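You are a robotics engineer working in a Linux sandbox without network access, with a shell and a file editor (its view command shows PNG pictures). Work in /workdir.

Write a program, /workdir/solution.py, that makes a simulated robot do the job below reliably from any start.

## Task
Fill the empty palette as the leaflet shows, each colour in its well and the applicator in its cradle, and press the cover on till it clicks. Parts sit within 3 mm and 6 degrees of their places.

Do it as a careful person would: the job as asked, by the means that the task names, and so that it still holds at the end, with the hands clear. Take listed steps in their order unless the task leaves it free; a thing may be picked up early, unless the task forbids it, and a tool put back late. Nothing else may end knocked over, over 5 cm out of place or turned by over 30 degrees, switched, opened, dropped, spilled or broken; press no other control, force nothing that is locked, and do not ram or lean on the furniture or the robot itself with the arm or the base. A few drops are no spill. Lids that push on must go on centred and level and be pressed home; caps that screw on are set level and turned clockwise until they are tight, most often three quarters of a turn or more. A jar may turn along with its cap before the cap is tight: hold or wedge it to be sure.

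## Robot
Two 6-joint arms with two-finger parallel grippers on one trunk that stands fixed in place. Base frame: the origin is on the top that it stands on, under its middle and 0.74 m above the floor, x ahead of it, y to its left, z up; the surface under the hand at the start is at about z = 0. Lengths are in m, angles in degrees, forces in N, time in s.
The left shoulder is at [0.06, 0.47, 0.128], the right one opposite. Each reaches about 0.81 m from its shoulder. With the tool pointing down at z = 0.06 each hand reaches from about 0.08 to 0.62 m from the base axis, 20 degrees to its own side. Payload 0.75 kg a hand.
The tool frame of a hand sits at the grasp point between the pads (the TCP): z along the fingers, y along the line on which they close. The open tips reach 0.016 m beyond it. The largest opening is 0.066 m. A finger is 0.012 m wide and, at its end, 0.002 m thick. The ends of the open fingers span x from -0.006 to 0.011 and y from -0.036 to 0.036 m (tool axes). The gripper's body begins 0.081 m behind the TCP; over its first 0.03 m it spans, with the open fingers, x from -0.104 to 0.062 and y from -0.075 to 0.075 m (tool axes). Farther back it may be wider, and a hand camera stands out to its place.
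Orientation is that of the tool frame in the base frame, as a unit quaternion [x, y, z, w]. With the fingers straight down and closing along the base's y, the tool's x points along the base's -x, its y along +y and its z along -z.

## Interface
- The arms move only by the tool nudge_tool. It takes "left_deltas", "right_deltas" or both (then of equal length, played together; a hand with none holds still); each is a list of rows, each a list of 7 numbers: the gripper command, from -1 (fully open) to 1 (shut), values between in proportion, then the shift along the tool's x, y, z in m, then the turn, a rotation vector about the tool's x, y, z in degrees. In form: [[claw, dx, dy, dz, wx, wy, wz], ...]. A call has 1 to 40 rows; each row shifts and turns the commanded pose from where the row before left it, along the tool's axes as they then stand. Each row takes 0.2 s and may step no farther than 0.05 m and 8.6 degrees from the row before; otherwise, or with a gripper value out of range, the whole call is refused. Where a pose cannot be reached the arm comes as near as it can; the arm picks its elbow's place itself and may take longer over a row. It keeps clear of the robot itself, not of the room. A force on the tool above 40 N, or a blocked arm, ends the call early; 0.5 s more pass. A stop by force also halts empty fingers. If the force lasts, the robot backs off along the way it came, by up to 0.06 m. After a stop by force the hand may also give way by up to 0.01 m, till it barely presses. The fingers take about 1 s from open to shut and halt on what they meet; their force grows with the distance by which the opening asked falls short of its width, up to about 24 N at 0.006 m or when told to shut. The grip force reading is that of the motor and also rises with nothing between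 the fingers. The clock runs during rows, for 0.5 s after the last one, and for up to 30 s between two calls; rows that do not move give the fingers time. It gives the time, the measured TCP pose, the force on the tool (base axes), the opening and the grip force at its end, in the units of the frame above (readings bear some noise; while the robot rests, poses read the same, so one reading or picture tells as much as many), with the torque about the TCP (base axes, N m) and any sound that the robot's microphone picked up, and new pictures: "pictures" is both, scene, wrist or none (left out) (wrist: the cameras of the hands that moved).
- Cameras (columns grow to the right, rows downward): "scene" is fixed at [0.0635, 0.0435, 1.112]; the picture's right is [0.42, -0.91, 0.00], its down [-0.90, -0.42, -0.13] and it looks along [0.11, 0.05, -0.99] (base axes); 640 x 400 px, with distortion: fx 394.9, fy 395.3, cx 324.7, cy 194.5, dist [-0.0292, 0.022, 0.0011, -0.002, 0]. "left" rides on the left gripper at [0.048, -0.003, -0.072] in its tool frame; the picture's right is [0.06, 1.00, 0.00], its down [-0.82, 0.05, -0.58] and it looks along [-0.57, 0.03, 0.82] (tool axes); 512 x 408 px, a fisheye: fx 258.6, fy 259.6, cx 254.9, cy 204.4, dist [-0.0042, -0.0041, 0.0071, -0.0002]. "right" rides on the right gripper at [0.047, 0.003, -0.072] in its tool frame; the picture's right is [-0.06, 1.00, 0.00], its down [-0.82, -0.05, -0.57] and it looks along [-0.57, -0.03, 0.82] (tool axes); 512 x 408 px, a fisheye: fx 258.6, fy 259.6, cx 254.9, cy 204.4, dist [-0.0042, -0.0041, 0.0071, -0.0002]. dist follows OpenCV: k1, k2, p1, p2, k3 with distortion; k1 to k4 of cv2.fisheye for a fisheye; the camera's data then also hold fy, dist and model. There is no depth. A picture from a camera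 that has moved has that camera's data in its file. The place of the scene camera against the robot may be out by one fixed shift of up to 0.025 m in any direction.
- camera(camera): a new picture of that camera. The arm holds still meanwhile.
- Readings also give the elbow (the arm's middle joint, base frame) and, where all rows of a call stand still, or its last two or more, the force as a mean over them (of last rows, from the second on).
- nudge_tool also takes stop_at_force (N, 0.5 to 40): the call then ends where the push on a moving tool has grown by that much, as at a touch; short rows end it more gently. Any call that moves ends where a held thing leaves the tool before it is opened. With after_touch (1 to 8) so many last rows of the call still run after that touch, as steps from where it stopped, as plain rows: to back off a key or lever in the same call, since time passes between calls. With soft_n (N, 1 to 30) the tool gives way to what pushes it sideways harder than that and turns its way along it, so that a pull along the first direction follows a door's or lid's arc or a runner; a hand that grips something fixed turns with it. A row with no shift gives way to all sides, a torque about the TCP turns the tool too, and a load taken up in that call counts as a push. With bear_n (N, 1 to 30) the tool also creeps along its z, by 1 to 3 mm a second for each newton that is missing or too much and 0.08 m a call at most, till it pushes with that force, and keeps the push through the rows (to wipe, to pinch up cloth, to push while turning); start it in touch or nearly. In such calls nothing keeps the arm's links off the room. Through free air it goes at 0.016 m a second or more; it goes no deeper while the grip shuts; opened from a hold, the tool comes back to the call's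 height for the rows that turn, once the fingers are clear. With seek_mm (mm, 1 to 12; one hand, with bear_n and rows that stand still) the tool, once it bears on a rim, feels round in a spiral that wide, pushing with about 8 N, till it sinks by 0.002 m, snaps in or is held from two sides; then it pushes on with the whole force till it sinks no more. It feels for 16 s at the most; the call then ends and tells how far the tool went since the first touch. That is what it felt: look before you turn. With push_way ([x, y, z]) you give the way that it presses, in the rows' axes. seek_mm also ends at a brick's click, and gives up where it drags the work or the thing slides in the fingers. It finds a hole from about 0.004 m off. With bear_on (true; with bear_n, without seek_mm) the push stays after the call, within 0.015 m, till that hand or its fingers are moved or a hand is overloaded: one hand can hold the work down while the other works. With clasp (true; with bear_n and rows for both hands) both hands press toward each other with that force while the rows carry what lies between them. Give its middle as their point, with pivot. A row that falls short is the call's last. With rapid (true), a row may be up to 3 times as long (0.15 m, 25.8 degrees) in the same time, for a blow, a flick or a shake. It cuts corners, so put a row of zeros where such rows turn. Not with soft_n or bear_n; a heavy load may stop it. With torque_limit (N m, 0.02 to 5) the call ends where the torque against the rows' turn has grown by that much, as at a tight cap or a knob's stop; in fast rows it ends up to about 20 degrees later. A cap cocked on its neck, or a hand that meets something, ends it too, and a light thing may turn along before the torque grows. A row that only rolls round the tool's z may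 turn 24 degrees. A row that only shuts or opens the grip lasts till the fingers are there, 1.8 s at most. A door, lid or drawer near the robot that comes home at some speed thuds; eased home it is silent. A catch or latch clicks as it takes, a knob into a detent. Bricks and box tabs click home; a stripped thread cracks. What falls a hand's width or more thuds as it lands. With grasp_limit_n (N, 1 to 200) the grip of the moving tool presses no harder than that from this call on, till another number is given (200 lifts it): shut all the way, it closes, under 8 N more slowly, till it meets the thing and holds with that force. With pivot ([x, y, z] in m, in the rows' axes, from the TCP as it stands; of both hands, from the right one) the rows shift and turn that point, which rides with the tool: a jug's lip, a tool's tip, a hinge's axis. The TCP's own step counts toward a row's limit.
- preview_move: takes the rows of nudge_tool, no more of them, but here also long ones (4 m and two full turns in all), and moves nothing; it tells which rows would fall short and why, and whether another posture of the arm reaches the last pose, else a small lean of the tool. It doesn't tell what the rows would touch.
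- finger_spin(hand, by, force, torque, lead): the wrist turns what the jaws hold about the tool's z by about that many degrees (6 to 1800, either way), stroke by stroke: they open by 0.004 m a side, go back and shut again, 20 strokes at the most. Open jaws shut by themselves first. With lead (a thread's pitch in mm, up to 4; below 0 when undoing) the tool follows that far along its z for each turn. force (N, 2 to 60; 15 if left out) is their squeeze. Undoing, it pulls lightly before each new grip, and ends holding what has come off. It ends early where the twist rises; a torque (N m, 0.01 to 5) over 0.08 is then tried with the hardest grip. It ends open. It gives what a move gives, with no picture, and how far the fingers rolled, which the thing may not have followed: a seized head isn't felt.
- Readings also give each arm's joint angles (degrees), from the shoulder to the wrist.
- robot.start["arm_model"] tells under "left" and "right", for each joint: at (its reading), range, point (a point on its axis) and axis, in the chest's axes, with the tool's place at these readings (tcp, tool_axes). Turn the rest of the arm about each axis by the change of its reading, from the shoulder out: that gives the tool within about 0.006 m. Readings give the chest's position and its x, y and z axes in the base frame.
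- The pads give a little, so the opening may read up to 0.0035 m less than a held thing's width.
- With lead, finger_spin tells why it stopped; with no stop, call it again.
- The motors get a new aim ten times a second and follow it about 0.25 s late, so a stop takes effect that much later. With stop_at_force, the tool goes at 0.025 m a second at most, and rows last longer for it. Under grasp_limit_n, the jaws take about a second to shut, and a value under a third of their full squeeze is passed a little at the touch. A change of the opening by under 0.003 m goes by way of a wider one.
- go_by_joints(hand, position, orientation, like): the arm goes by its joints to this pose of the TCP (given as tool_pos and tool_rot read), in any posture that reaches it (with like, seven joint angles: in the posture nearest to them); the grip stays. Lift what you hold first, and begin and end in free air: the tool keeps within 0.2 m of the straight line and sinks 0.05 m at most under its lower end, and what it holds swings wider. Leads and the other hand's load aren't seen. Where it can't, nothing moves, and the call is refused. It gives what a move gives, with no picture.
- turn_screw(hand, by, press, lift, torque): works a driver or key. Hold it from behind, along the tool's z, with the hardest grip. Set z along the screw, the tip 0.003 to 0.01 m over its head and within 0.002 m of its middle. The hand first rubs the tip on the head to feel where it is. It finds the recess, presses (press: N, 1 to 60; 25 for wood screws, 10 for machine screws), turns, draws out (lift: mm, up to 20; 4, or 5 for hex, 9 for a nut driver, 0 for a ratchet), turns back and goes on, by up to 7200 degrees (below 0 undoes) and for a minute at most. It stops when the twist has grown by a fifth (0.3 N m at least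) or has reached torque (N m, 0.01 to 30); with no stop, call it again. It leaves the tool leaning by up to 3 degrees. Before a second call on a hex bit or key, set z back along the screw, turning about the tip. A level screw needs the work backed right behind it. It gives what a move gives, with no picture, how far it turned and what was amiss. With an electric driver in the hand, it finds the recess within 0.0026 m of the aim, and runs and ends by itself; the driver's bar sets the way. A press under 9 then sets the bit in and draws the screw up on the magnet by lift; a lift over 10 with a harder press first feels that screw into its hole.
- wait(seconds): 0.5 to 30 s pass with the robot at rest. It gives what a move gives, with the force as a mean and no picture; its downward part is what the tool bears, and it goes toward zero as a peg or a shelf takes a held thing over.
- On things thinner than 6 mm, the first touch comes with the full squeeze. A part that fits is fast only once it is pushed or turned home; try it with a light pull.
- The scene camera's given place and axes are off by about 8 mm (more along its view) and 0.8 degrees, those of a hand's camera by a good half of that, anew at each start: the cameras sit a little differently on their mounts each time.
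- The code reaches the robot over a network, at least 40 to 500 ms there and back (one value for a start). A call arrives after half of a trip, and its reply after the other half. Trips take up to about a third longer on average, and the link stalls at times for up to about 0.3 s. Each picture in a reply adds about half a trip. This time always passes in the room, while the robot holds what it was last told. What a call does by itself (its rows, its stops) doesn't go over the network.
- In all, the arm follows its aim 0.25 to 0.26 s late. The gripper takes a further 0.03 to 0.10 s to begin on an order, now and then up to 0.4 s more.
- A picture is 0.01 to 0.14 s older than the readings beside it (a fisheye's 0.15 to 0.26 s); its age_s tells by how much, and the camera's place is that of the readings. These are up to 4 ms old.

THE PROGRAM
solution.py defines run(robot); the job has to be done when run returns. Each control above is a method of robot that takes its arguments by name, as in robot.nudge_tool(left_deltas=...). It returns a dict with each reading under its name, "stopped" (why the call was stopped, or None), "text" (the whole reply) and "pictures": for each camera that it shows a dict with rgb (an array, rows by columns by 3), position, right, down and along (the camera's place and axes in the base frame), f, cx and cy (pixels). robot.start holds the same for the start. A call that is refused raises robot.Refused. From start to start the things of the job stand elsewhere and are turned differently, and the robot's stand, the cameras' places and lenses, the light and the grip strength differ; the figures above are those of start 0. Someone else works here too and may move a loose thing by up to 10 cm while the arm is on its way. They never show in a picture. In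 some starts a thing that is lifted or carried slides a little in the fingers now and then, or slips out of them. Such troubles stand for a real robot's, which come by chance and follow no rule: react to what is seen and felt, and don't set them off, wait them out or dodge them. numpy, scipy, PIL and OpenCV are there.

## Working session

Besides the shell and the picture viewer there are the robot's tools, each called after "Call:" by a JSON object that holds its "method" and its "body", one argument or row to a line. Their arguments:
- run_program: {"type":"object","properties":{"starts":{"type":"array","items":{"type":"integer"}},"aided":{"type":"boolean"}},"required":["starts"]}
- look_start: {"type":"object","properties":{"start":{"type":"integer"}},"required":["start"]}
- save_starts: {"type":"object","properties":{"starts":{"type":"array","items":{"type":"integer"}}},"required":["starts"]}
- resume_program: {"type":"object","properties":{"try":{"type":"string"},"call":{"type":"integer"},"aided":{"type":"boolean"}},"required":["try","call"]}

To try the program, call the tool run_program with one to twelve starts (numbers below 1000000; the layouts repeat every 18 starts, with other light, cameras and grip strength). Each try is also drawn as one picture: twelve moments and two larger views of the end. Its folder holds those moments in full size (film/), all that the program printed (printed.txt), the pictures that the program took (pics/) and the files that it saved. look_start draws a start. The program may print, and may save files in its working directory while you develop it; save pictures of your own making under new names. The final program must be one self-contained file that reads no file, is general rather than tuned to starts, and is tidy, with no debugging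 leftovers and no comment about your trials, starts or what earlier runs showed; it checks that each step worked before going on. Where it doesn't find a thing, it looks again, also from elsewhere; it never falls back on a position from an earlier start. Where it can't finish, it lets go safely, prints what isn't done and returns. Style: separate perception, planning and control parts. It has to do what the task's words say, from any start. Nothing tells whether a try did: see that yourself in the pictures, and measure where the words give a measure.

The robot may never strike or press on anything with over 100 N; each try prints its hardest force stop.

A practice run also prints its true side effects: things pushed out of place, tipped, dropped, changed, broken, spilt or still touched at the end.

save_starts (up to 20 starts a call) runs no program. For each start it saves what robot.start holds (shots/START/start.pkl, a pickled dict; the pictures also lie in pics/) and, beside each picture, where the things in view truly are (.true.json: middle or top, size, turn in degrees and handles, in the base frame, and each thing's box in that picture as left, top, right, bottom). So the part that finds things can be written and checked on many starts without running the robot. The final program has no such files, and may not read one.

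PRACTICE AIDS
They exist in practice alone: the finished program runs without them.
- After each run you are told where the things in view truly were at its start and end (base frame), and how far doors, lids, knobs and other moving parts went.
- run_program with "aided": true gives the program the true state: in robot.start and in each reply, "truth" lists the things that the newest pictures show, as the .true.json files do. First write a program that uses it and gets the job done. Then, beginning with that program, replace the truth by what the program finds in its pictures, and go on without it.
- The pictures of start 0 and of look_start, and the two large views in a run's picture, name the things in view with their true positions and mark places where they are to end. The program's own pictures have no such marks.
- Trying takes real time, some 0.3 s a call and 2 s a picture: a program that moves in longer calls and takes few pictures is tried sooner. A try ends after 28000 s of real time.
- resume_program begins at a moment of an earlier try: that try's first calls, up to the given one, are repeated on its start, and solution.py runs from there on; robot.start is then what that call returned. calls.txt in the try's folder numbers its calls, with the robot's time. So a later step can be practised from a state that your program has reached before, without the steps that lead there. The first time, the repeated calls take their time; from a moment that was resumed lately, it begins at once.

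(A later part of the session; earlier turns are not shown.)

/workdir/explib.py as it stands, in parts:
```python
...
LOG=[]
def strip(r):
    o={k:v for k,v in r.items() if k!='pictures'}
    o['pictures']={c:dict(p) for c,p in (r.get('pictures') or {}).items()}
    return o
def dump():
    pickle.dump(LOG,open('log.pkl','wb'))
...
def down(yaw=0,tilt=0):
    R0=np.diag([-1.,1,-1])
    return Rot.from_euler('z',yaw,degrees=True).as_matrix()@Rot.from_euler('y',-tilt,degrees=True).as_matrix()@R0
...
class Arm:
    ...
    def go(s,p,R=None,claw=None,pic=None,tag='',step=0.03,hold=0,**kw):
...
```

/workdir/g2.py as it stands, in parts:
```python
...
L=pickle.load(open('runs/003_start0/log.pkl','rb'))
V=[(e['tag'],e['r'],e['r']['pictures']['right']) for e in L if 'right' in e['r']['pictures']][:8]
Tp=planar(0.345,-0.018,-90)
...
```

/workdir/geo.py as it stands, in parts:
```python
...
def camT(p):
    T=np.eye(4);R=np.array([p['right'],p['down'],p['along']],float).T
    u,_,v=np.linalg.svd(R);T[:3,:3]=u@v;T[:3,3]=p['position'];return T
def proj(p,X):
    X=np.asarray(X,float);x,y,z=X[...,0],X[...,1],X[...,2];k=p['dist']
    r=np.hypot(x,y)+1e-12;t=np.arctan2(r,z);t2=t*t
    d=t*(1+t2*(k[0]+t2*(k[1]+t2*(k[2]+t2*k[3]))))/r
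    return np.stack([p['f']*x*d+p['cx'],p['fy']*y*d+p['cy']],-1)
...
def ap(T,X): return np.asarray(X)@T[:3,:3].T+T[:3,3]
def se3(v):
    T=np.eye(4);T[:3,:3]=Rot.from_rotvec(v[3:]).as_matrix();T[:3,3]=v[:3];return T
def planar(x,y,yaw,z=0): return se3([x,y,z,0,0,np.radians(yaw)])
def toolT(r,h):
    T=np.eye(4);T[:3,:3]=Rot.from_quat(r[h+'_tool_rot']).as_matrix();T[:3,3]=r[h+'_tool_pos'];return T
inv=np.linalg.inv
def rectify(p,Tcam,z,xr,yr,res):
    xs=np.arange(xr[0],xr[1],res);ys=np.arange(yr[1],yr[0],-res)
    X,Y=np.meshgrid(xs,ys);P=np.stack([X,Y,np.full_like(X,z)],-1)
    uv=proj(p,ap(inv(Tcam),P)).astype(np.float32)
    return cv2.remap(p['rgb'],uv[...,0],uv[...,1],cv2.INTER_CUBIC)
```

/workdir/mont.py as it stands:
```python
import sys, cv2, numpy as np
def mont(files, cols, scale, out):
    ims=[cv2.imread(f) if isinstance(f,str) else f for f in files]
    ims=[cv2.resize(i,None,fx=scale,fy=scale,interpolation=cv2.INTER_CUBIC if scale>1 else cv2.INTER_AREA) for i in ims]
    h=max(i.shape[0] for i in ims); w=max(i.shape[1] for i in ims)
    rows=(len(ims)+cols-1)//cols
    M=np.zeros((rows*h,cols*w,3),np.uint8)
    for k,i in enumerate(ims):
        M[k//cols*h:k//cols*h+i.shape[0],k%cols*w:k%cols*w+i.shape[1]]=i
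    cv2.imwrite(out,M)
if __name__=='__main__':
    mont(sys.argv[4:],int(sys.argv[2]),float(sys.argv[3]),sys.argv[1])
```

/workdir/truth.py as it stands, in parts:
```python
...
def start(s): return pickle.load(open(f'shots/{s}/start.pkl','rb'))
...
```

View /workdir/v/a.png

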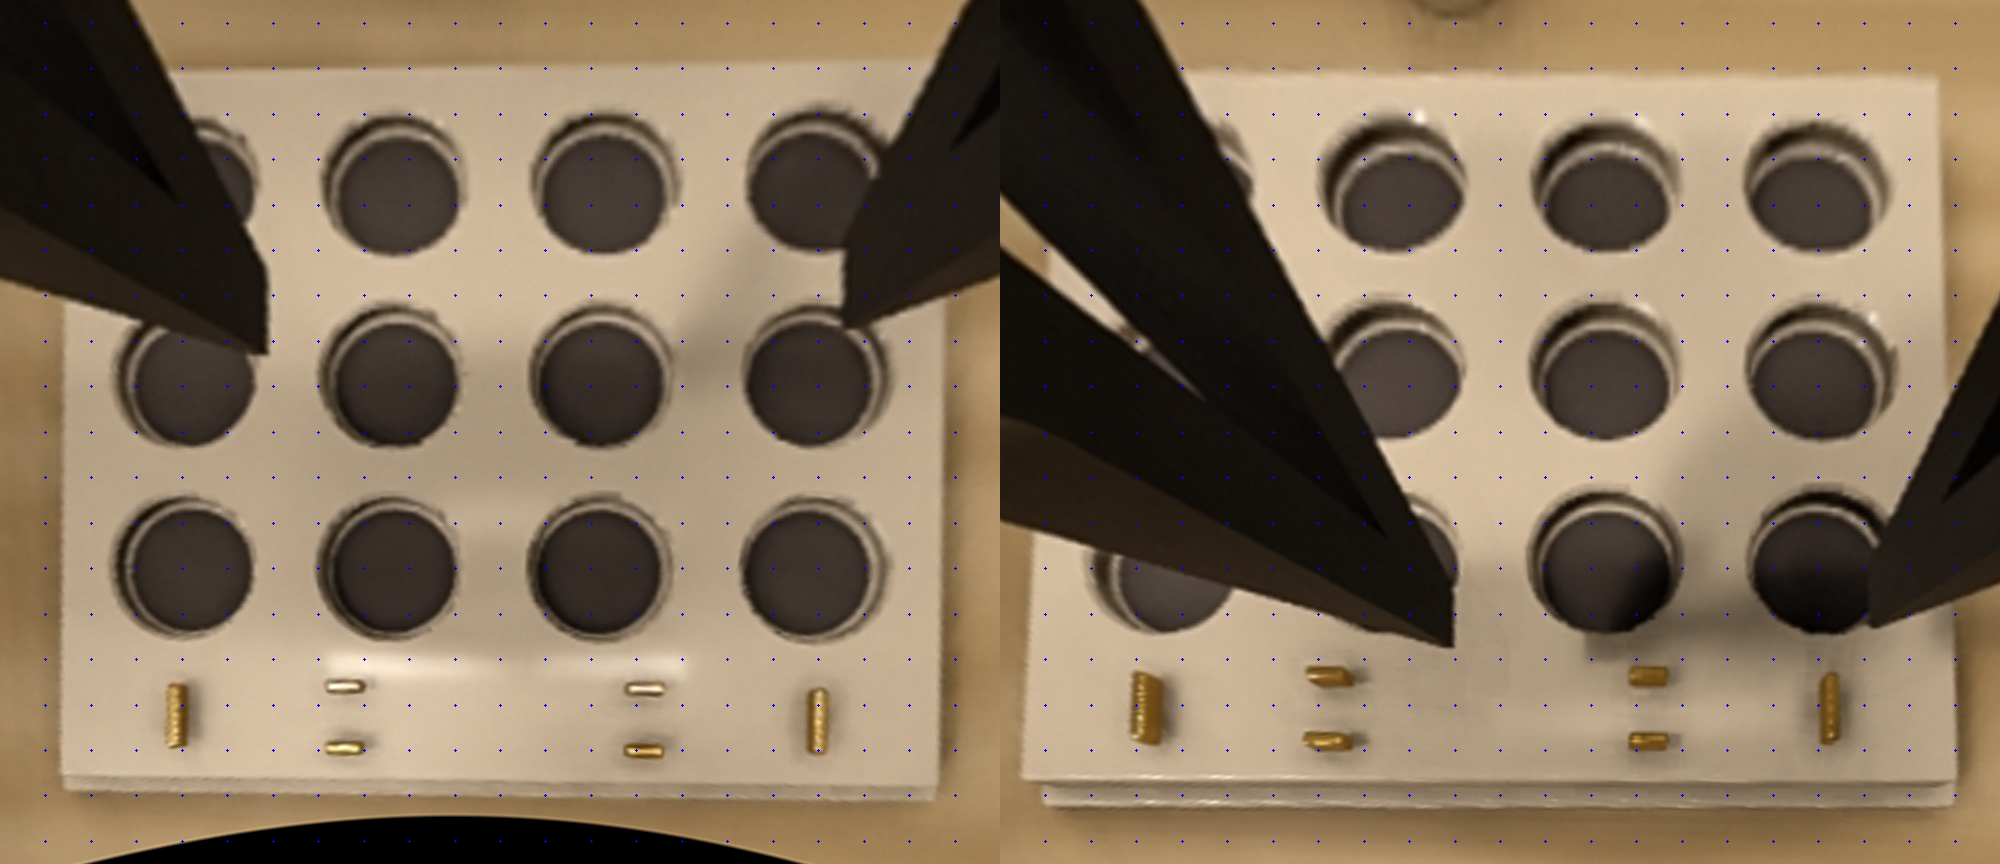

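View /workdir/v/b.png

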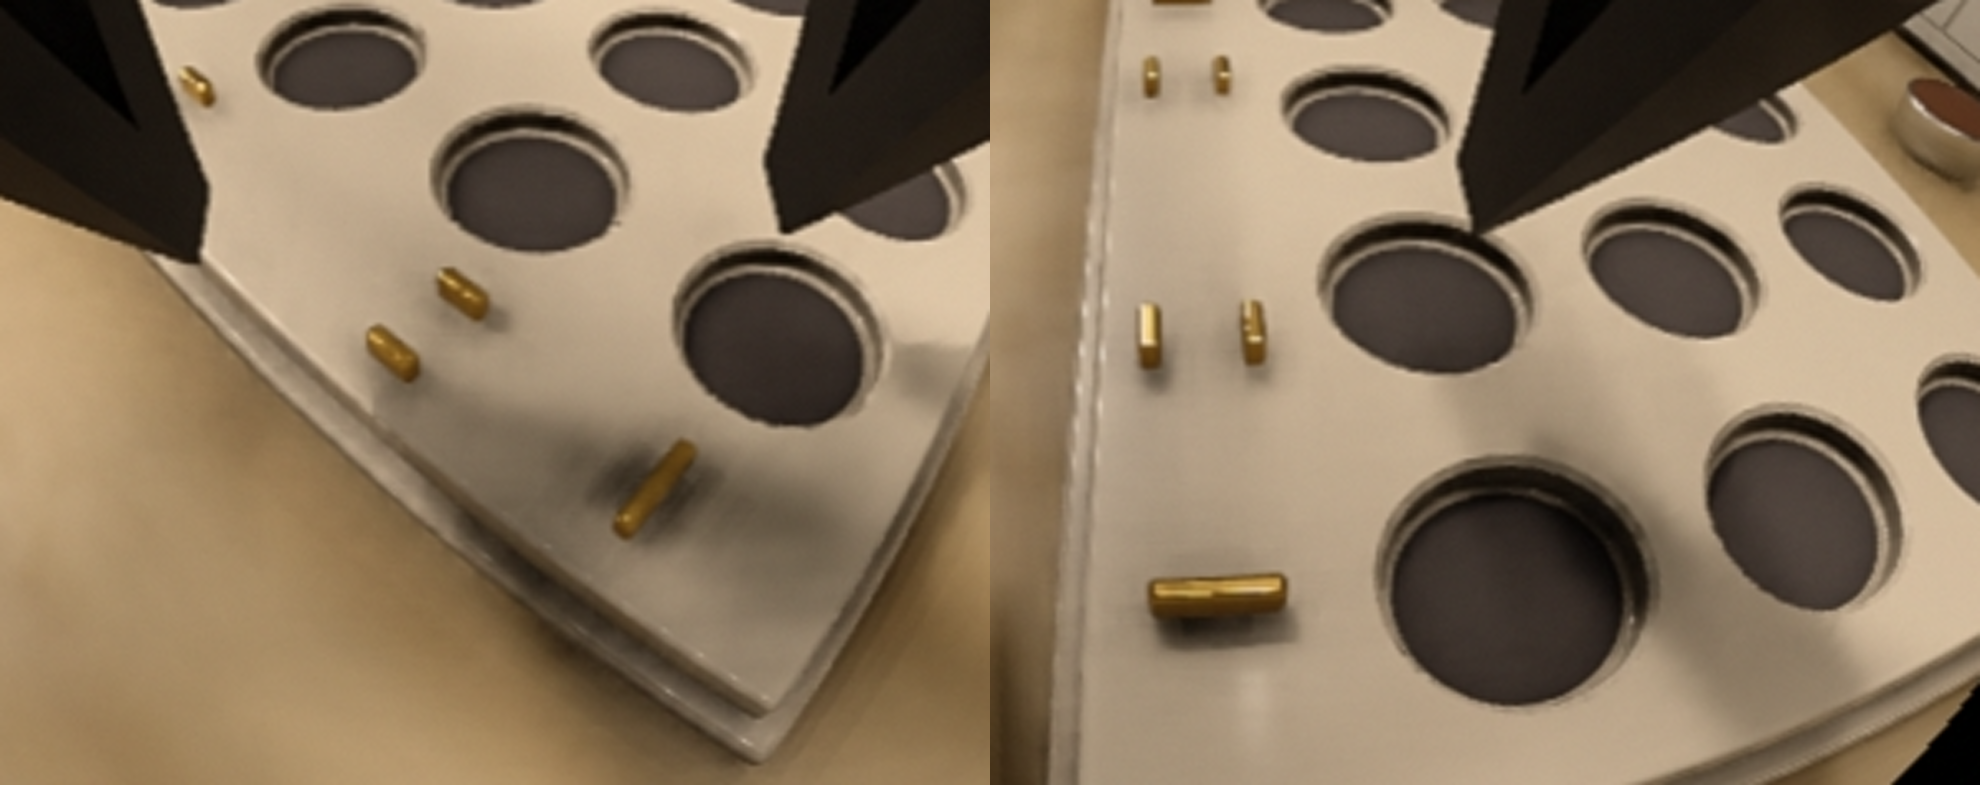

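```bash
cd /workdir; cat >> geo.py <<'E'
J6=[0,1,3,4,5,6]
class Kin:
    def __init__(s,start,h):
        m=start['arm_model'][h];C=np.eye(4);C[:3,:3]=np.array(start['chest axes']).T;C[:3,3]=start['chest position']
        s.q0=np.radians(m['at'])[J6];s.pt=ap(C,np.array(m['point'])[J6]);a=np.array(m['axis'])[J6]@C[:3,:3].T;s.ax=a/np.linalg.norm(a,axis=1)[:,None]
        T=np.eye(4);u,_,v=np.linalg.svd(np.array(m['tool_axes']).T);T[:3,:3]=u@v;T[:3,3]=m['tcp'];s.T0=C@T
    def fk(s,q,jac=False):
        T=np.eye(4);A=[];P=[]
        for i in range(6):
            A.append(T[:3,:3]@s.ax[i]);P.append(ap(T,s.pt[i]))
            M=np.eye(4);M[:3,:3]=Rot.from_rotvec(s.ax[i]*(q[i]-s.q0[i])).as_matrix();M[:3,3]=s.pt[i]-M[:3,:3]@s.pt[i];T=T@M
        T=T@s.T0
        if jac:
            A=np.array(A);P=np.array(P);return T,np.vstack([np.cross(A,T[:3,3]-P).T,A.T]),P
        return T
    def ik(s,T,q):
        q=np.array(q,float)
        for _ in range(20):
            F,J,_=s.fk(q,True);e=np.r_[T[:3,3]-F[:3,3],Rot.from_matrix(T[:3,:3]@F[:3,:3].T).as_rotvec()]
            q+=np.linalg.solve(J.T@J+1e-6*np.eye(6),J.T@e)
            if np.abs(e).max()<1e-7:break
        return q
E
cat > g3.py <<'E'
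from geo import *
import sys
L=pickle.load(open(sys.argv[1],'rb'))
K={h:Kin(L[0]['r'],h) for h in('left','right')}
for e in L[1:]:
    h=e['h'];r=e['r'];q=np.radians(r[h+'_joint angles'])[J6];T=toolT(r,h)
    qm=K[h].ik(T,q);Tc=np.eye(4);Tc[:3,:3]=e['cR'];Tc[:3,3]=e['cp'];qc=K[h].ik(Tc,q)
    print(f"{e['tag']:8s}",np.round(np.degrees(qc),2),'meas-cmd',np.round(np.degrees(qm-qc),2),'ik-read',np.round(np.degrees(qm-q),1))
E
python3 g3.py runs/003_start0/log.pkl
```

```text
a        [59.02 36.11 51.12  0.03 92.78 58.99] meas-cmd [-0.17  0.79 -0.28  0.02 -0.1  -0.4 ] ik-read [ 0.  -0.1  0.2 -0.1 -0.2 -0. ]
same     [59.02 36.11 51.12  0.03 92.78 58.99] meas-cmd [-0.1   0.69  0.33 -0.06 -0.25 -0.34] ik-read [ 0.  -0.1  0.1 -0.  -0.2  0.1]
same     [59.02 36.11 51.12  0.03 92.78 58.99] meas-cmd [-0.1   0.69  0.33 -0.06 -0.25 -0.34] ik-read [ 0.  -0.1  0.1 -0.  -0.2  0.1]
b        [59.02 36.55 59.92  0.03 83.54 58.99] meas-cmd [-0.08  0.21 -0.11 -0.02  0.16 -0.31] ik-read [-0.1 -0.   0.   0.   0.  -0. ]
c        [59.02 37.68 63.72  0.03 78.61 58.98] meas-cmd [-0.07 -0.6  -0.26  0.    0.19 -0.18] ik-read [-0.1 -0.  -0.   0.   0.1 -0. ]
cradle   [62.34 27.92 82.66  0.03 69.43 62.29] meas-cmd [-0.04  0.75 -0.22 -0.01 -0.01 -0.38] ik-read [-0.  -0.   0.1  0.1 -0.1 -0.1]
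cradle2  [64.42 19.88 97.28 -6.56 48.88 23.1 ] meas-cmd [-0.17  0.52 -0.06 -0.44  0.26  0.79] ik-read [-0.1  0.   0.  -0.1  0.   0.1]
cradle3  [ 56.75  17.08 104.3   21.38  39.33 -47.61] meas-cmd [ 0.28  0.43 -0.19 -0.42 -0.08  0.52] ik-read [ 0.   0.  -0.1 -0.   0.   0.1]
d        [53.86 22.44 83.58 -0.   74.01  8.84] meas-cmd [ 0.13 -0.76  1.    0.04 -0.4  -0.42] ik-read [-0.  -0.  -0.  -0.1  0.   0. ]
x+       [53.76 22.55 83.4  -0.   74.08  8.74] meas-cmd [ 0.18 -0.69  0.88 -0.06 -0.29 -0.08] ik-read [-0.1 -0.   0.1 -0.1 -0.   0.1]
x+       [53.66 22.66 83.22 -0.   74.14  8.63] meas-cmd [ 0.29 -0.83  0.98 -0.02 -0.4   0.01] ik-read [-0.  -0.2  0.2 -0.  -0.2  0. ]
x+       [53.56 22.78 83.05 -0.   74.21  8.53] meas-cmd [ 0.4  -0.85  0.92 -0.06 -0.16  0.13] ik-read [-0.  -0.1  0.1 -0.1 -0.1  0.1]
x+       [53.46 22.89 82.87 -0.   74.28  8.43] meas-cmd [ 0.44 -0.69  0.83 -0.06 -0.23  0.17] ik-read [ 0.  -0.   0.1 -0.1 -0.1  0. ]
x+       [53.36 23.   82.68 -0.   74.34  8.33] meas-cmd [ 0.32 -0.8   0.9  -0.06 -0.2   0.2 ] ik-read [-0.  -0.1  0.1 -0.1 -0.1 -0.1]
x+       [53.26 23.12 82.5  -0.   74.41  8.23] meas-cmd [ 0.42 -0.9   1.03 -0.06 -0.23  0.3 ] ik-read [-0.  -0.1  0.1 -0.1 -0.  -0.1]
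x+       [53.16 23.23 82.32 -0.   74.48  8.14] meas-cmd [ 0.46 -0.85  0.94 -0.06 -0.19  0.44] ik-read [ 0.  -0.1  0.2 -0.1 -0.1 -0. ]
x+       [53.06 23.35 82.14 -0.   74.55  8.04] meas-cmd [ 0.33 -0.84  1.02  0.   -0.18  0.41] ik-read [-0.  -0.1  0.1 -0.  -0.  -0.1]
x-       [53.16 23.23 82.32 -0.   74.48  8.14] meas-cmd [ 0.22 -0.69  0.78  0.   -0.09  0.3 ] ik-read [-0.  -0.1  0.  -0.  -0.  -0.1]
x-       [53.26 23.12 82.5  -0.   74.41  8.23] meas-cmd [ 0.12 -0.58  0.59  0.   -0.01  0.2 ] ik-read [-0.  -0.1 -0.  -0.   0.  -0.1]
x-       [53.36 23.   82.68 -0.   74.34  8.33] meas-cmd [ 0.04 -0.51  0.47 -0.06 -0.06  0.14] ik-read [ 0.  -0.1  0.1 -0.1 -0.1 -0. ]
x-       [53.46 22.89 82.87 -0.   74.28  8.43] meas-cmd [-0.06 -0.37  0.24 -0.06  0.02  0.03] ik-read [ 0.  -0.1  0.1 -0.1 -0.  -0. ]
x-       [53.56 22.78 83.05 -0.   74.21  8.53] meas-cmd [-0.17 -0.25  0.05 -0.02 -0.06 -0.09] ik-read [-0.  -0.1  0.1 -0.  -0.1 -0.1]
x-       [53.66 22.66 83.22 -0.   74.14  8.63] meas-cmd [-0.14 -0.12 -0.06 -0.02 -0.07 -0.16] ik-read [ 0.  -0.1  0.1 -0.  -0.  -0. ]
x-       [53.76 22.55 83.4  -0.   74.08  8.74] meas-cmd [-0.24  0.01 -0.06 -0.06 -0.05 -0.25] ik-read [-0.1 -0.   0.  -0.1  0.  -0. ]
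x-       [53.86 22.44 83.58 -0.   74.01  8.84] meas-cmd [-0.22  0.1  -0.2  -0.06 -0.   -0.23] ik-read [-0.1 -0.1  0.1 -0.1  0.   0. ]
z-       [53.86 22.5  83.69 -0.   73.84  8.84] meas-cmd [-0.22  0.07 -0.19 -0.06  0.02 -0.23] ik-read [-0.1 -0.  -0.  -0.1 -0.   0. ]
z-       [53.86 22.55 83.8  -0.   73.68  8.84] meas-cmd [-0.2  -0.02  0.05 -0.06 -0.13 -0.21] ik-read [-0.  -0.1  0.1  0.  -0.1  0. ]
z-       [53.86 22.61 83.91 -0.   73.51  8.84] meas-cmd [-0.19 -0.05  0.18 -0.1  -0.07 -0.19] ik-read [-0.  -0.   0.1 -0.   0.   0.1]
z-       [53.86 22.66 84.02 -0.   73.35  8.84] meas-cmd [-0.19 -0.17  0.3  -0.06 -0.22 -0.2 ] ik-read [-0.  -0.1  0.1  0.  -0.1  0. ]
z-       [53.86 22.72 84.13 -0.   73.18  8.84] meas-cmd [-0.14 -0.21  0.18 -0.16 -0.01 -0.12] ik-read [ 0.   0.   0.1 -0.1 -0.   0.1]
z-       [53.86 22.78 84.24 -0.   73.01  8.84] meas-cmd [-0.18 -0.25  0.06  0.04  0.03 -0.12] ik-read [-0.   0.   0.   0.1  0.   0. ]
z-       [53.86 22.83 84.35 -0.   72.85  8.84] meas-cmd [-0.16 -0.3   0.   -0.02  0.04 -0.08] ik-read [-0.1  0.   0.1  0.1 -0.   0.1]
z-       [53.86 22.89 84.46 -0.   72.68  8.84] meas-cmd [-0.15 -0.37 -0.07 -0.02  0.19 -0.07] ik-read [-0.1  0.  -0.   0.1  0.1  0.1]
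z+       [53.86 22.83 84.35 -0.   72.85  8.84] meas-cmd [-0.15 -0.3   0.04 -0.02  0.   -0.07] ik-read [-0.1  0.  -0.   0.1  0.1  0.1]
z+       [53.86 22.78 84.24 -0.   73.01  8.84] meas-cmd [-0.15 -0.27  0.2  -0.02 -0.19 -0.06] ik-read [-0.1  0.   0.   0.1  0.   0.1]
z+       [53.86 22.72 84.13 -0.   73.18  8.84] meas-cmd [-0.17 -0.22  0.35  0.04 -0.29 -0.1 ] ik-read [-0.1  0.   0.1  0.1 -0.   0. ]
z+       [53.86 22.66 84.02 -0.   73.35  8.84] meas-cmd [-0.07 -0.11  0.37 -0.1  -0.2  -0.07] ik-read [-0.   0.1 -0.  -0.   0.   0.1]
z+       [53.86 22.61 83.91 -0.   73.51  8.84] meas-cmd [-0.07 -0.15  0.62 -0.1  -0.41 -0.07] ik-read [-0.  -0.   0.1 -0.  -0.1  0.1]
z+       [53.86 22.55 83.8  -0.   73.68  8.84] meas-cmd [-0.12 -0.09  0.69 -0.02 -0.2  -0.14] ik-read [-0.1 -0.   0.1  0.1 -0.  -0. ]
z+       [53.86 22.5  83.69 -0.   73.84  8.84] meas-cmd [-0.12 -0.04  0.8  -0.02 -0.35 -0.14] ik-read [-0.1 -0.   0.1  0.1 -0.  -0. ]
z+       [53.86 22.44 83.58 -0.   74.01  8.84] meas-cmd [-0.06  0.    0.85 -0.16 -0.23 -0.05] ik-read [ 0.  -0.1  0.1 -0.1 -0.  -0. ]
leaf     [ 53.04  14.74  89.14 -22.38  62.37  61.09] meas-cmd [ 0.02  0.27  0.23  0.84 -0.15 -0.88] ik-read [-0.   0.   0.1 -0.1  0.   0. ]
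leaf2    [ 53.3   20.58  70.72 -20.6   74.16  56.4 ] meas-cmd [-0.35 -1.1   1.52  0.22 -0.45  0.13] ik-read [-0. -0.  0.  0.  0.  0.]
cover    [ 26.53  -1.98 109.47   0.01  72.54  26.5 ] meas-cmd [-0.07 -0.03  0.13  0.54 -0.62 -0.23] ik-read [-0.  -0.1  0.1 -0.  -0.1 -0. ]
cover2   [ 52.    -5.93 129.26 -21.89  46.2   65.78] meas-cmd [-0.5  -0.55 -0.02  0.79 -0.48 -1.12] ik-read [ 0.  -0.1  0.   0.  -0.1 -0. ]
x        [ 67.74 -17.15 133.35   0.01  63.82  27.71] meas-cmd [-0.37 -0.4   0.54 -0.67 -0.69  0.52] ik-read [-0.   0.1 -0.   0.  -0.1 -0.1]
app      [ 78.71 -19.2  143.99  -0.02  55.25 -11.31] meas-cmd [-0.02 -0.39  0.07 -0.7  -0.12  1.03] ik-read [-0.   0.  -0.   0.1  0.   0.1]
app      [ 78.71 -19.2  143.99  -0.02  55.25 -11.31] meas-cmd [ 0.25 -0.41  0.16 -0.9  -0.21  1.08] ik-read [ 0.2 -0.   0.  -0.1  0.   0.3]
app      [ 78.71 -19.2  143.99  -0.02  55.25 -11.31] meas-cmd [ 0.28 -0.48  0.22 -0.9  -0.2   0.96] ik-read [-0.   0.   0.  -0.  -0.1  0.1]
pan      [  5.08   4.58 115.98   0.    59.48   5.01] meas-cmd [-0.19  0.05 -1.06 -0.17  0.68  0.  ] ik-read [ 0.1  0.1 -0.2 -0.1  0.2  0. ]
pan      [  5.08   7.23 118.08   0.    54.73   5.01] meas-cmd [-0.15  0.02 -1.1  -0.19  0.63  0.07] ik-read [ 0.1  0.1 -0.1 -0.1  0.1  0.1]
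```

```bash
cd /workdir; cat >> geo.py <<'E'
def samp(img,uv):
    uv=np.asarray(uv,np.float32);sh=uv.shape[:-1];m=uv.reshape(-1,sh[-1],2) if len(sh)>1 else uv[None]
    o=cv2.remap(img,m[...,0],m[...,1],cv2.INTER_LINEAR,borderMode=cv2.BORDER_REPLICATE)
    return o.reshape(sh+img.shape[2:])
def edge_search(g,uv,n,reach,minc=6):
    s=np.arange(-reach,reach+.01,.5)
    pr=samp(g,uv[:,None]+s[None,:,None]*n[:,None])
    d=(pr[:,2:]-pr[:,:-2]);s=s[1:-1]
    k=np.argmax(d*np.exp(-.5*(s/reach)**2),1);i=np.arange(len(k));kk=np.clip(k,1,len(s)-2)
    a,b,c=d[i,kk-1],d[i,kk],d[i,kk+1]
    off=s[kk]+.5*np.clip(.5*(a-c)/np.minimum(a-2*b+c,-1e-6),-1,1)
    ok=(k==kk)&(b>minc)&(uv[:,0]>3)&(uv[:,1]>3)&(uv[:,0]<g.shape[1]-4)&(uv[:,1]<g.shape[0]-4)
    return off,ok,b
E
cat > g4.py <<'E'
from geo import *
from mont import mont
L=pickle.load(open('runs/003_start0/log.pkl','rb'))
V=[e['r']['pictures']['right'] for e in L if 'right' in e['r']['pictures']][:8]
Ts=pickle.load(open('Ts.pkl','rb'))
ZT=0.012
# params: py, rd, zd, rw ; px fixed
g=np.array([0.042,0.0135,0.008,0.016,0.016])
ang=np.linspace(0,2*np.pi,36,endpoint=False);U=np.c_[np.cos(ang),np.sin(ang),0*ang]
def model(g):
    C=np.array([[(c-1.5)*0.046,0.012+(1-r)*g[0],0] for r in range(3) for c in range(4)])
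    C=np.repeat(C,36,0);u=np.tile(U,(12,1))
    return C,u,C+u*g[1]+[0,0,g[2]],C+u*g[3]+[0,0,ZT],C+u*g[4]+[0,0,ZT]
for it,reach in enumerate([6,4,3,2.5,2,2,2]):
    obs=[]
    for p,T in zip(V,Ts):
        C,u,D,Rn,Rf=model(g);cam=T[:3,3]
        gray=cv2.GaussianBlur(p['rgb'].astype(np.float32).mean(2),(0,0),0.6)
        fing=cv2.dilate(cv2.morphologyEx((gray<38).astype(np.uint8),cv2.MORPH_OPEN,np.ones((5,5),np.uint8)),np.ones((9,9),np.uint8)).astype(np.float32)
        up=lambda P,z:P+(cam-P)*((z-P[:,2])/(cam[2]-P[:,2]))[:,None]
        rad=lambda P:np.linalg.norm((P-C)[:,:2],axis=1)
        vis=[rad(up(D,ZT))<g[3]-0.0015, rad(up(Rn,g[2]))<g[1]-0.001, rad(up(Rf,g[2]))>g[3]+0.002]
        o=[]
        for P,v in zip((D,Rn,Rf),vis):
            Ti=inv(T);uv=proj(p,ap(Ti,P));t=proj(p,ap(Ti,P+1e-4*np.cross([0,0,1],u)))-uv;n=np.c_[t[:,1],-t[:,0]];n/=np.linalg.norm(n,axis=1)[:,None]
            n*=np.sign(((proj(p,ap(Ti,P+1e-4*u))-uv)*n).sum(1))[:,None]
            off,ok,b=edge_search(gray,uv,n,reach)
            ok&=v&(samp(fing,uv)<.1)
            o.append((np.where(ok)[0],(uv+off[:,None]*n)[ok],n[ok]))
        obs.append(o)
    def res(x):
        gg=x[:5] if it>1 else g;M=model(gg)[2:];out=[]
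        for k,(p,T,o) in enumerate(zip(V,Ts,obs)):
            Ti=inv(T@se3(x[5+6*k:11+6*k]))
            for P,(i,uv,n) in zip(M,o): out.append(((proj(p,ap(Ti,P[i]))-uv)*n).sum(1))
        return np.concatenate(out)
    s=least_squares(res,np.r_[g,np.zeros(6*len(V))],loss='cauchy',f_scale=.4,x_scale=1e-3)
    g=s.x[:5];Ts=[T@se3(s.x[5+6*k:11+6*k]) for k,T in enumerate(Ts)]
    print(g*1e3,np.median(np.abs(s.fun)),[sum(len(o[j][0]) for o in obs) for j in range(3)])
pickle.dump(Ts,open('Ts2.pkl','wb'))
Tp=planar(0.345,-0.018,-90)
for p,T in zip(V,Ts):
    print(np.round((Tp@T)[:3,3]*1e3-camT(p)[:3,3]*1e3,1),np.round(np.degrees(Rot.from_matrix((Tp@T)[:3,:3]@camT(p)[:3,:3].T).as_rotvec()),1))
ims=[]
for k in (2,5):
    im=rectify(V[k],Ts[k],ZT,(-0.11,0.11),(-0.095,0.095),0.00022)[...,::-1].copy()
    for x in np.arange(-0.1,0.101,0.01):
        for y in np.arange(-0.09,0.091,0.01):
            cv2.circle(im,(int(round((x+0.11)/0.00022)),int(round((0.095-y)/0.00022))),1,(255,0,0),-1)
    ims.append(im)
mont(ims,2,1,'v/a.png')
E
python3 g4.py
```

```text
Still running in the background as job /tmp/bash_jobs.1000/443861933e2a (pid 1144).
```

View /workdir/v/a.png

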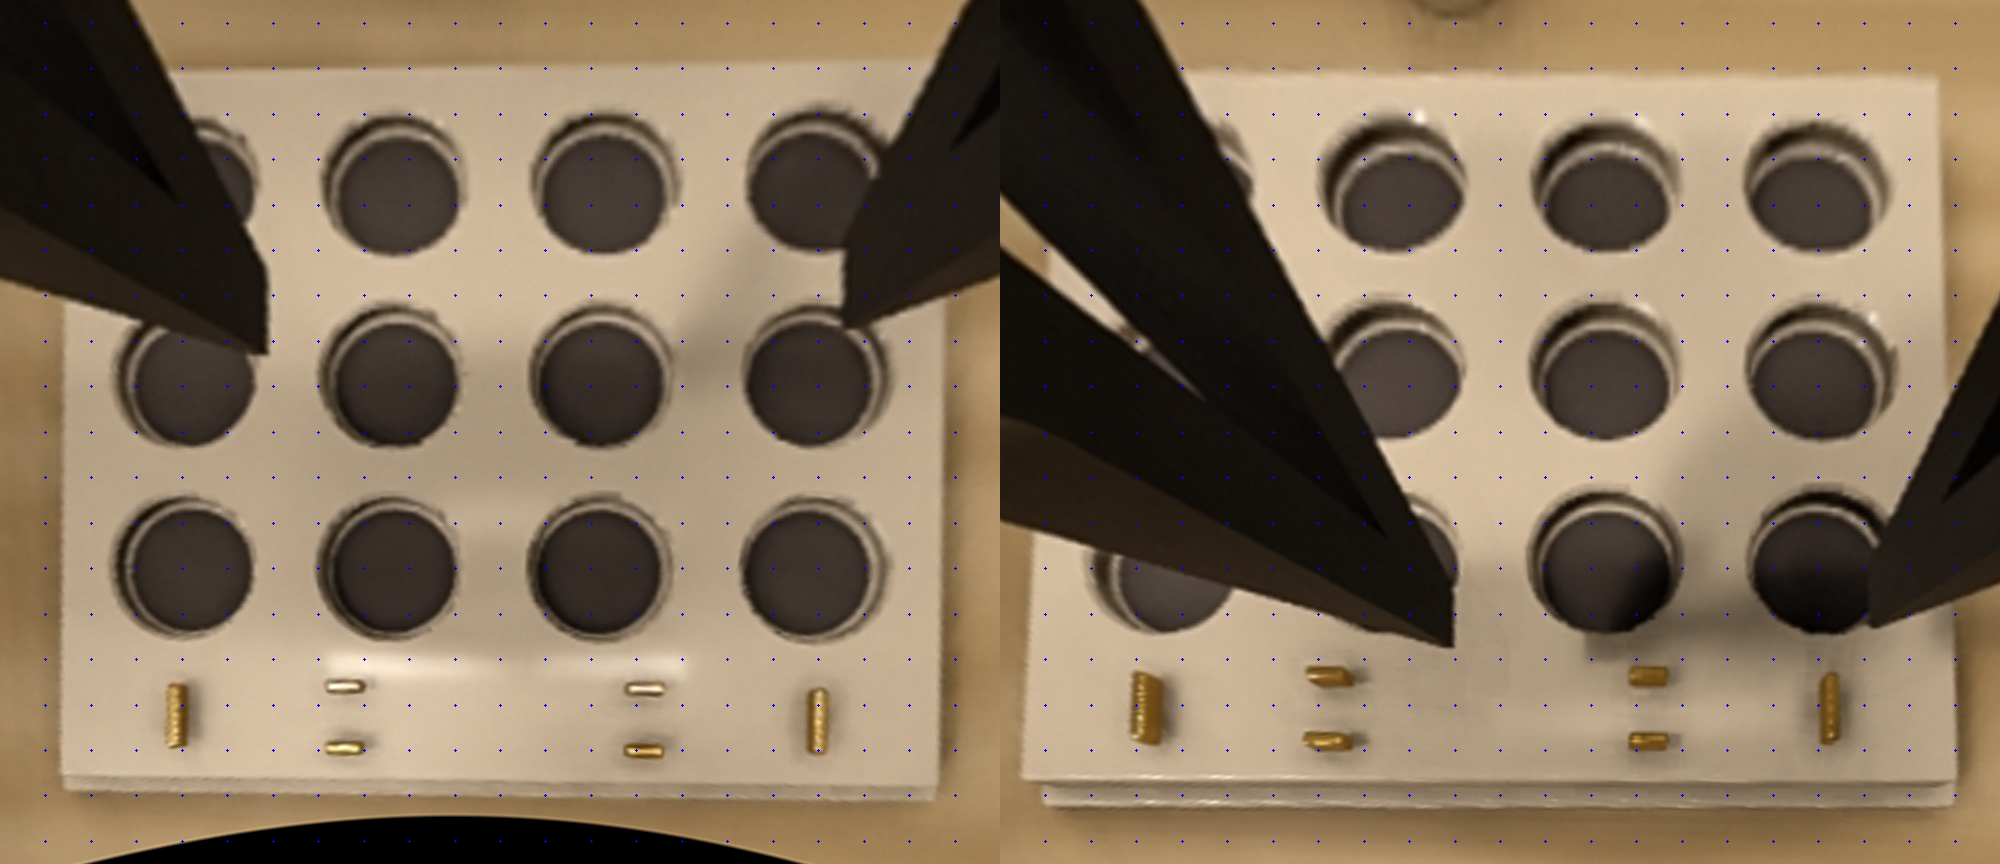

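```bash
cd /workdir; kill -- -$(cat /tmp/bash_jobs.1000/443861933e2a/pid); cat >> geo.py <<'E'
class S: pass
def gn(res,x,scale=.4,n=5,eps=1e-6,lam=1e-3):
    x=np.array(x,float)
    for _ in range(n):
        r=res(x);J=np.stack([(res(x+eps*e)-r)/eps for e in np.eye(len(x))],1)
        w=1/(1+(r/scale)**2)
        H=J.T@(J*w[:,None]);x-=np.linalg.solve(H+lam*np.eye(len(x)),J.T@(w*r))
    s=S();s.x=x;s.fun=res(x);s.H=H;return s
E
sed -i "s/s=least_squares(res,np.r_\[g,np.zeros(6\*len(V))\].*/s=gn(res,np.r_[g,np.zeros(6*len(V))],scale=reach\/5,n=4)/" g4.py; export OMP_NUM_THREADS=1 OPENBLAS_NUM_THREADS=1; time timeout 100 python3 g4.py
```

```text
[42.  13.5  8.  16.  16. ] 0.5301613815789727 [1861, 154, 711]
[42.  13.5  8.  16.  16. ] 0.3149949594827204 [1819, 170, 723]
[41.9279 13.7906  7.906  14.9744 15.5802] 0.15991849688393853 [1869, 174, 726]
[41.9267 13.7647  7.9346 15.241  15.6325] 0.18648008161837393 [1266, 349, 977]
[41.9311 13.7705  7.8841 15.2539 15.5689] 0.16559833170532245 [1398, 301, 866]
[41.9343 13.7763  7.8537 15.2948 15.5387] 0.15828332258872632 [1398, 308, 836]
[41.9329 13.7725  7.8442 15.2991 15.5194] 0.15181527237017414 [1418, 302, 822]
[ 0.1 -1.6 -6. ] [-3.1 -1.1 -1. ]
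[6.2 0.6 8.5] [-1.8 -2.4 -0.3]
[ 0.9 -2.8 -1.2] [-3.3 -1.7  0.3]
[ 1.2 -3.3  0.5] [-3.4 -1.7  0.5]
[ 9.8 -0.  -5.5] [-3.1 -1.8  0.7]
[ 4.8 -2.9 -4.7] [-2.7 -1.5 -0.8]
[ 3.5 -1.7 -5.3] [-2.7 -1.3  0.2]
[ 3.7 -4.2 -4.4] [-2.6 -1.7  1.1]
real	0m2.028s
user	0m1.808s
sys	0m0.163s
```

View /workdir/v/a.png

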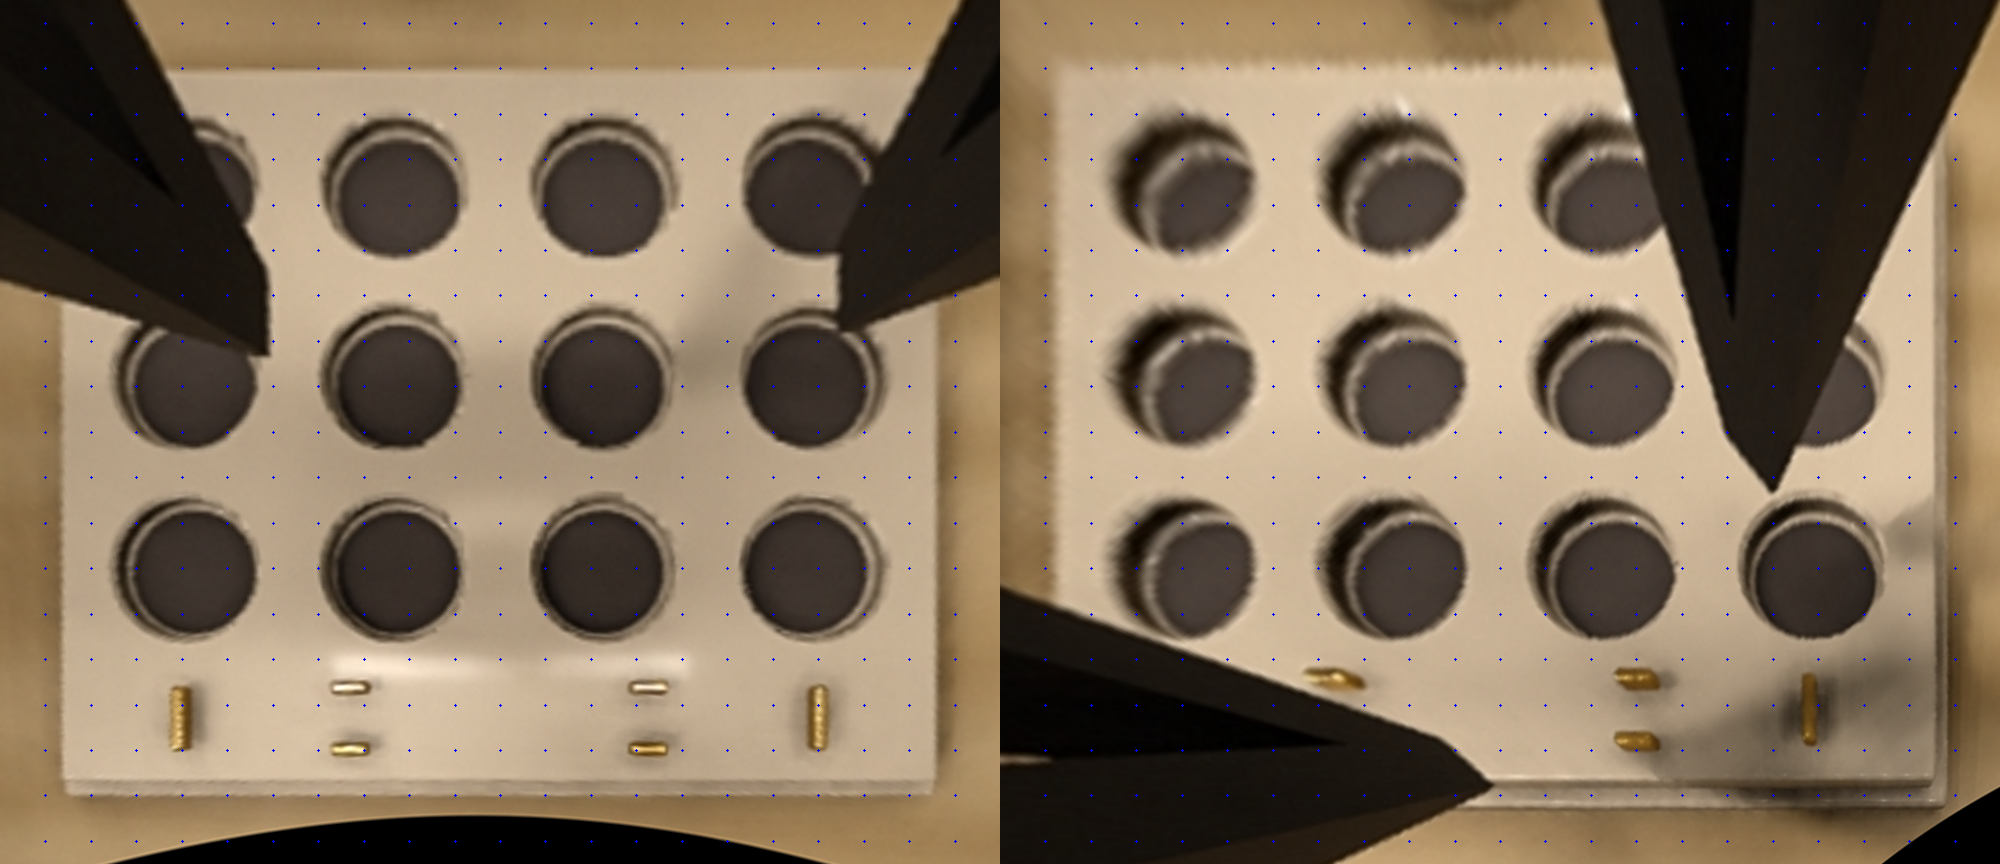

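```bash
cd /workdir; cat > e2.py <<'E'
def run(robot):
    LOG.append(dict(tag='start',r=strip(robot.start)))
    rng=np.random.default_rng(1)
    T={t['name']:t for t in robot.start['truth']}
    c=np.array(T['empty palette']['centre'])
    A=Arm(robot,'right');L=Arm(robot,'left')
    A.go([0.30,-0.45,0.25],down())
    for x,y,z,yaw,t in [(0.16,0.22,0.25,-60,-10),(0.2,0.36,0.25,-20,-10),(0.36,0.36,0.27,0,-10),(0.36,0.2,0.27,0,-10),(0.50,0.34,0.25,0,0),(0.25,0.06,0.25,-40,-5)]:
        L.go([x,y,z],down(yaw,t),hold=3,pic='wrist',tag='survey')
    for arm,sy in((L,0.47),(A,-0.47)):
        sh=np.array([0.06,sy,0]);d=c-sh;az=np.degrees(np.arctan2(d[1],d[0]));u=np.r_[d[:2]/np.hypot(*d[:2]),0]
        for k in range(12):
            z=rng.uniform(0.07,0.16);yaw=az+rng.uniform(-60,60);tilt=rng.uniform(0,15)
            p=c+rng.uniform(-0.04,0.04,3)*[1,1,0];p[2]=z
            r=np.hypot(*(p-sh)[:2])
            if r>0.57: p-=u*(r-0.57);yaw=az+rng.uniform(-30,30)
            arm.go(p,down(yaw,tilt),hold=3,pic='wrist',tag='pal')
        p0=arm.p.copy();p0[2]=0.08
        for k in range(4):
            arm.go(p0+rng.uniform(-0.03,0.03,3)-0.03*u,down(az,5),tag='big')
            for j in range(3): arm.go(arm.p,tag='hold')
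        for k in range(12):
            arm.go(arm.p+rng.uniform(-0.004,0.004,3),tag='small',hold=1)
        arm.go([0.30,sy*0.95,0.25],down(),tag='park')
        if arm is L:
            for x,y,z,yaw,t in [(0.2,-0.22,0.25,50,-10),(0.33,-0.3,0.25,0,-10),(0.36,-0.08,0.25,0,0)]:
                A.go([x,y,z],down(yaw,t),hold=3,pic='wrist',tag='survey')
    dump()
E
cat explib.py e2.py > solution.py
```

```text
(no output)
```

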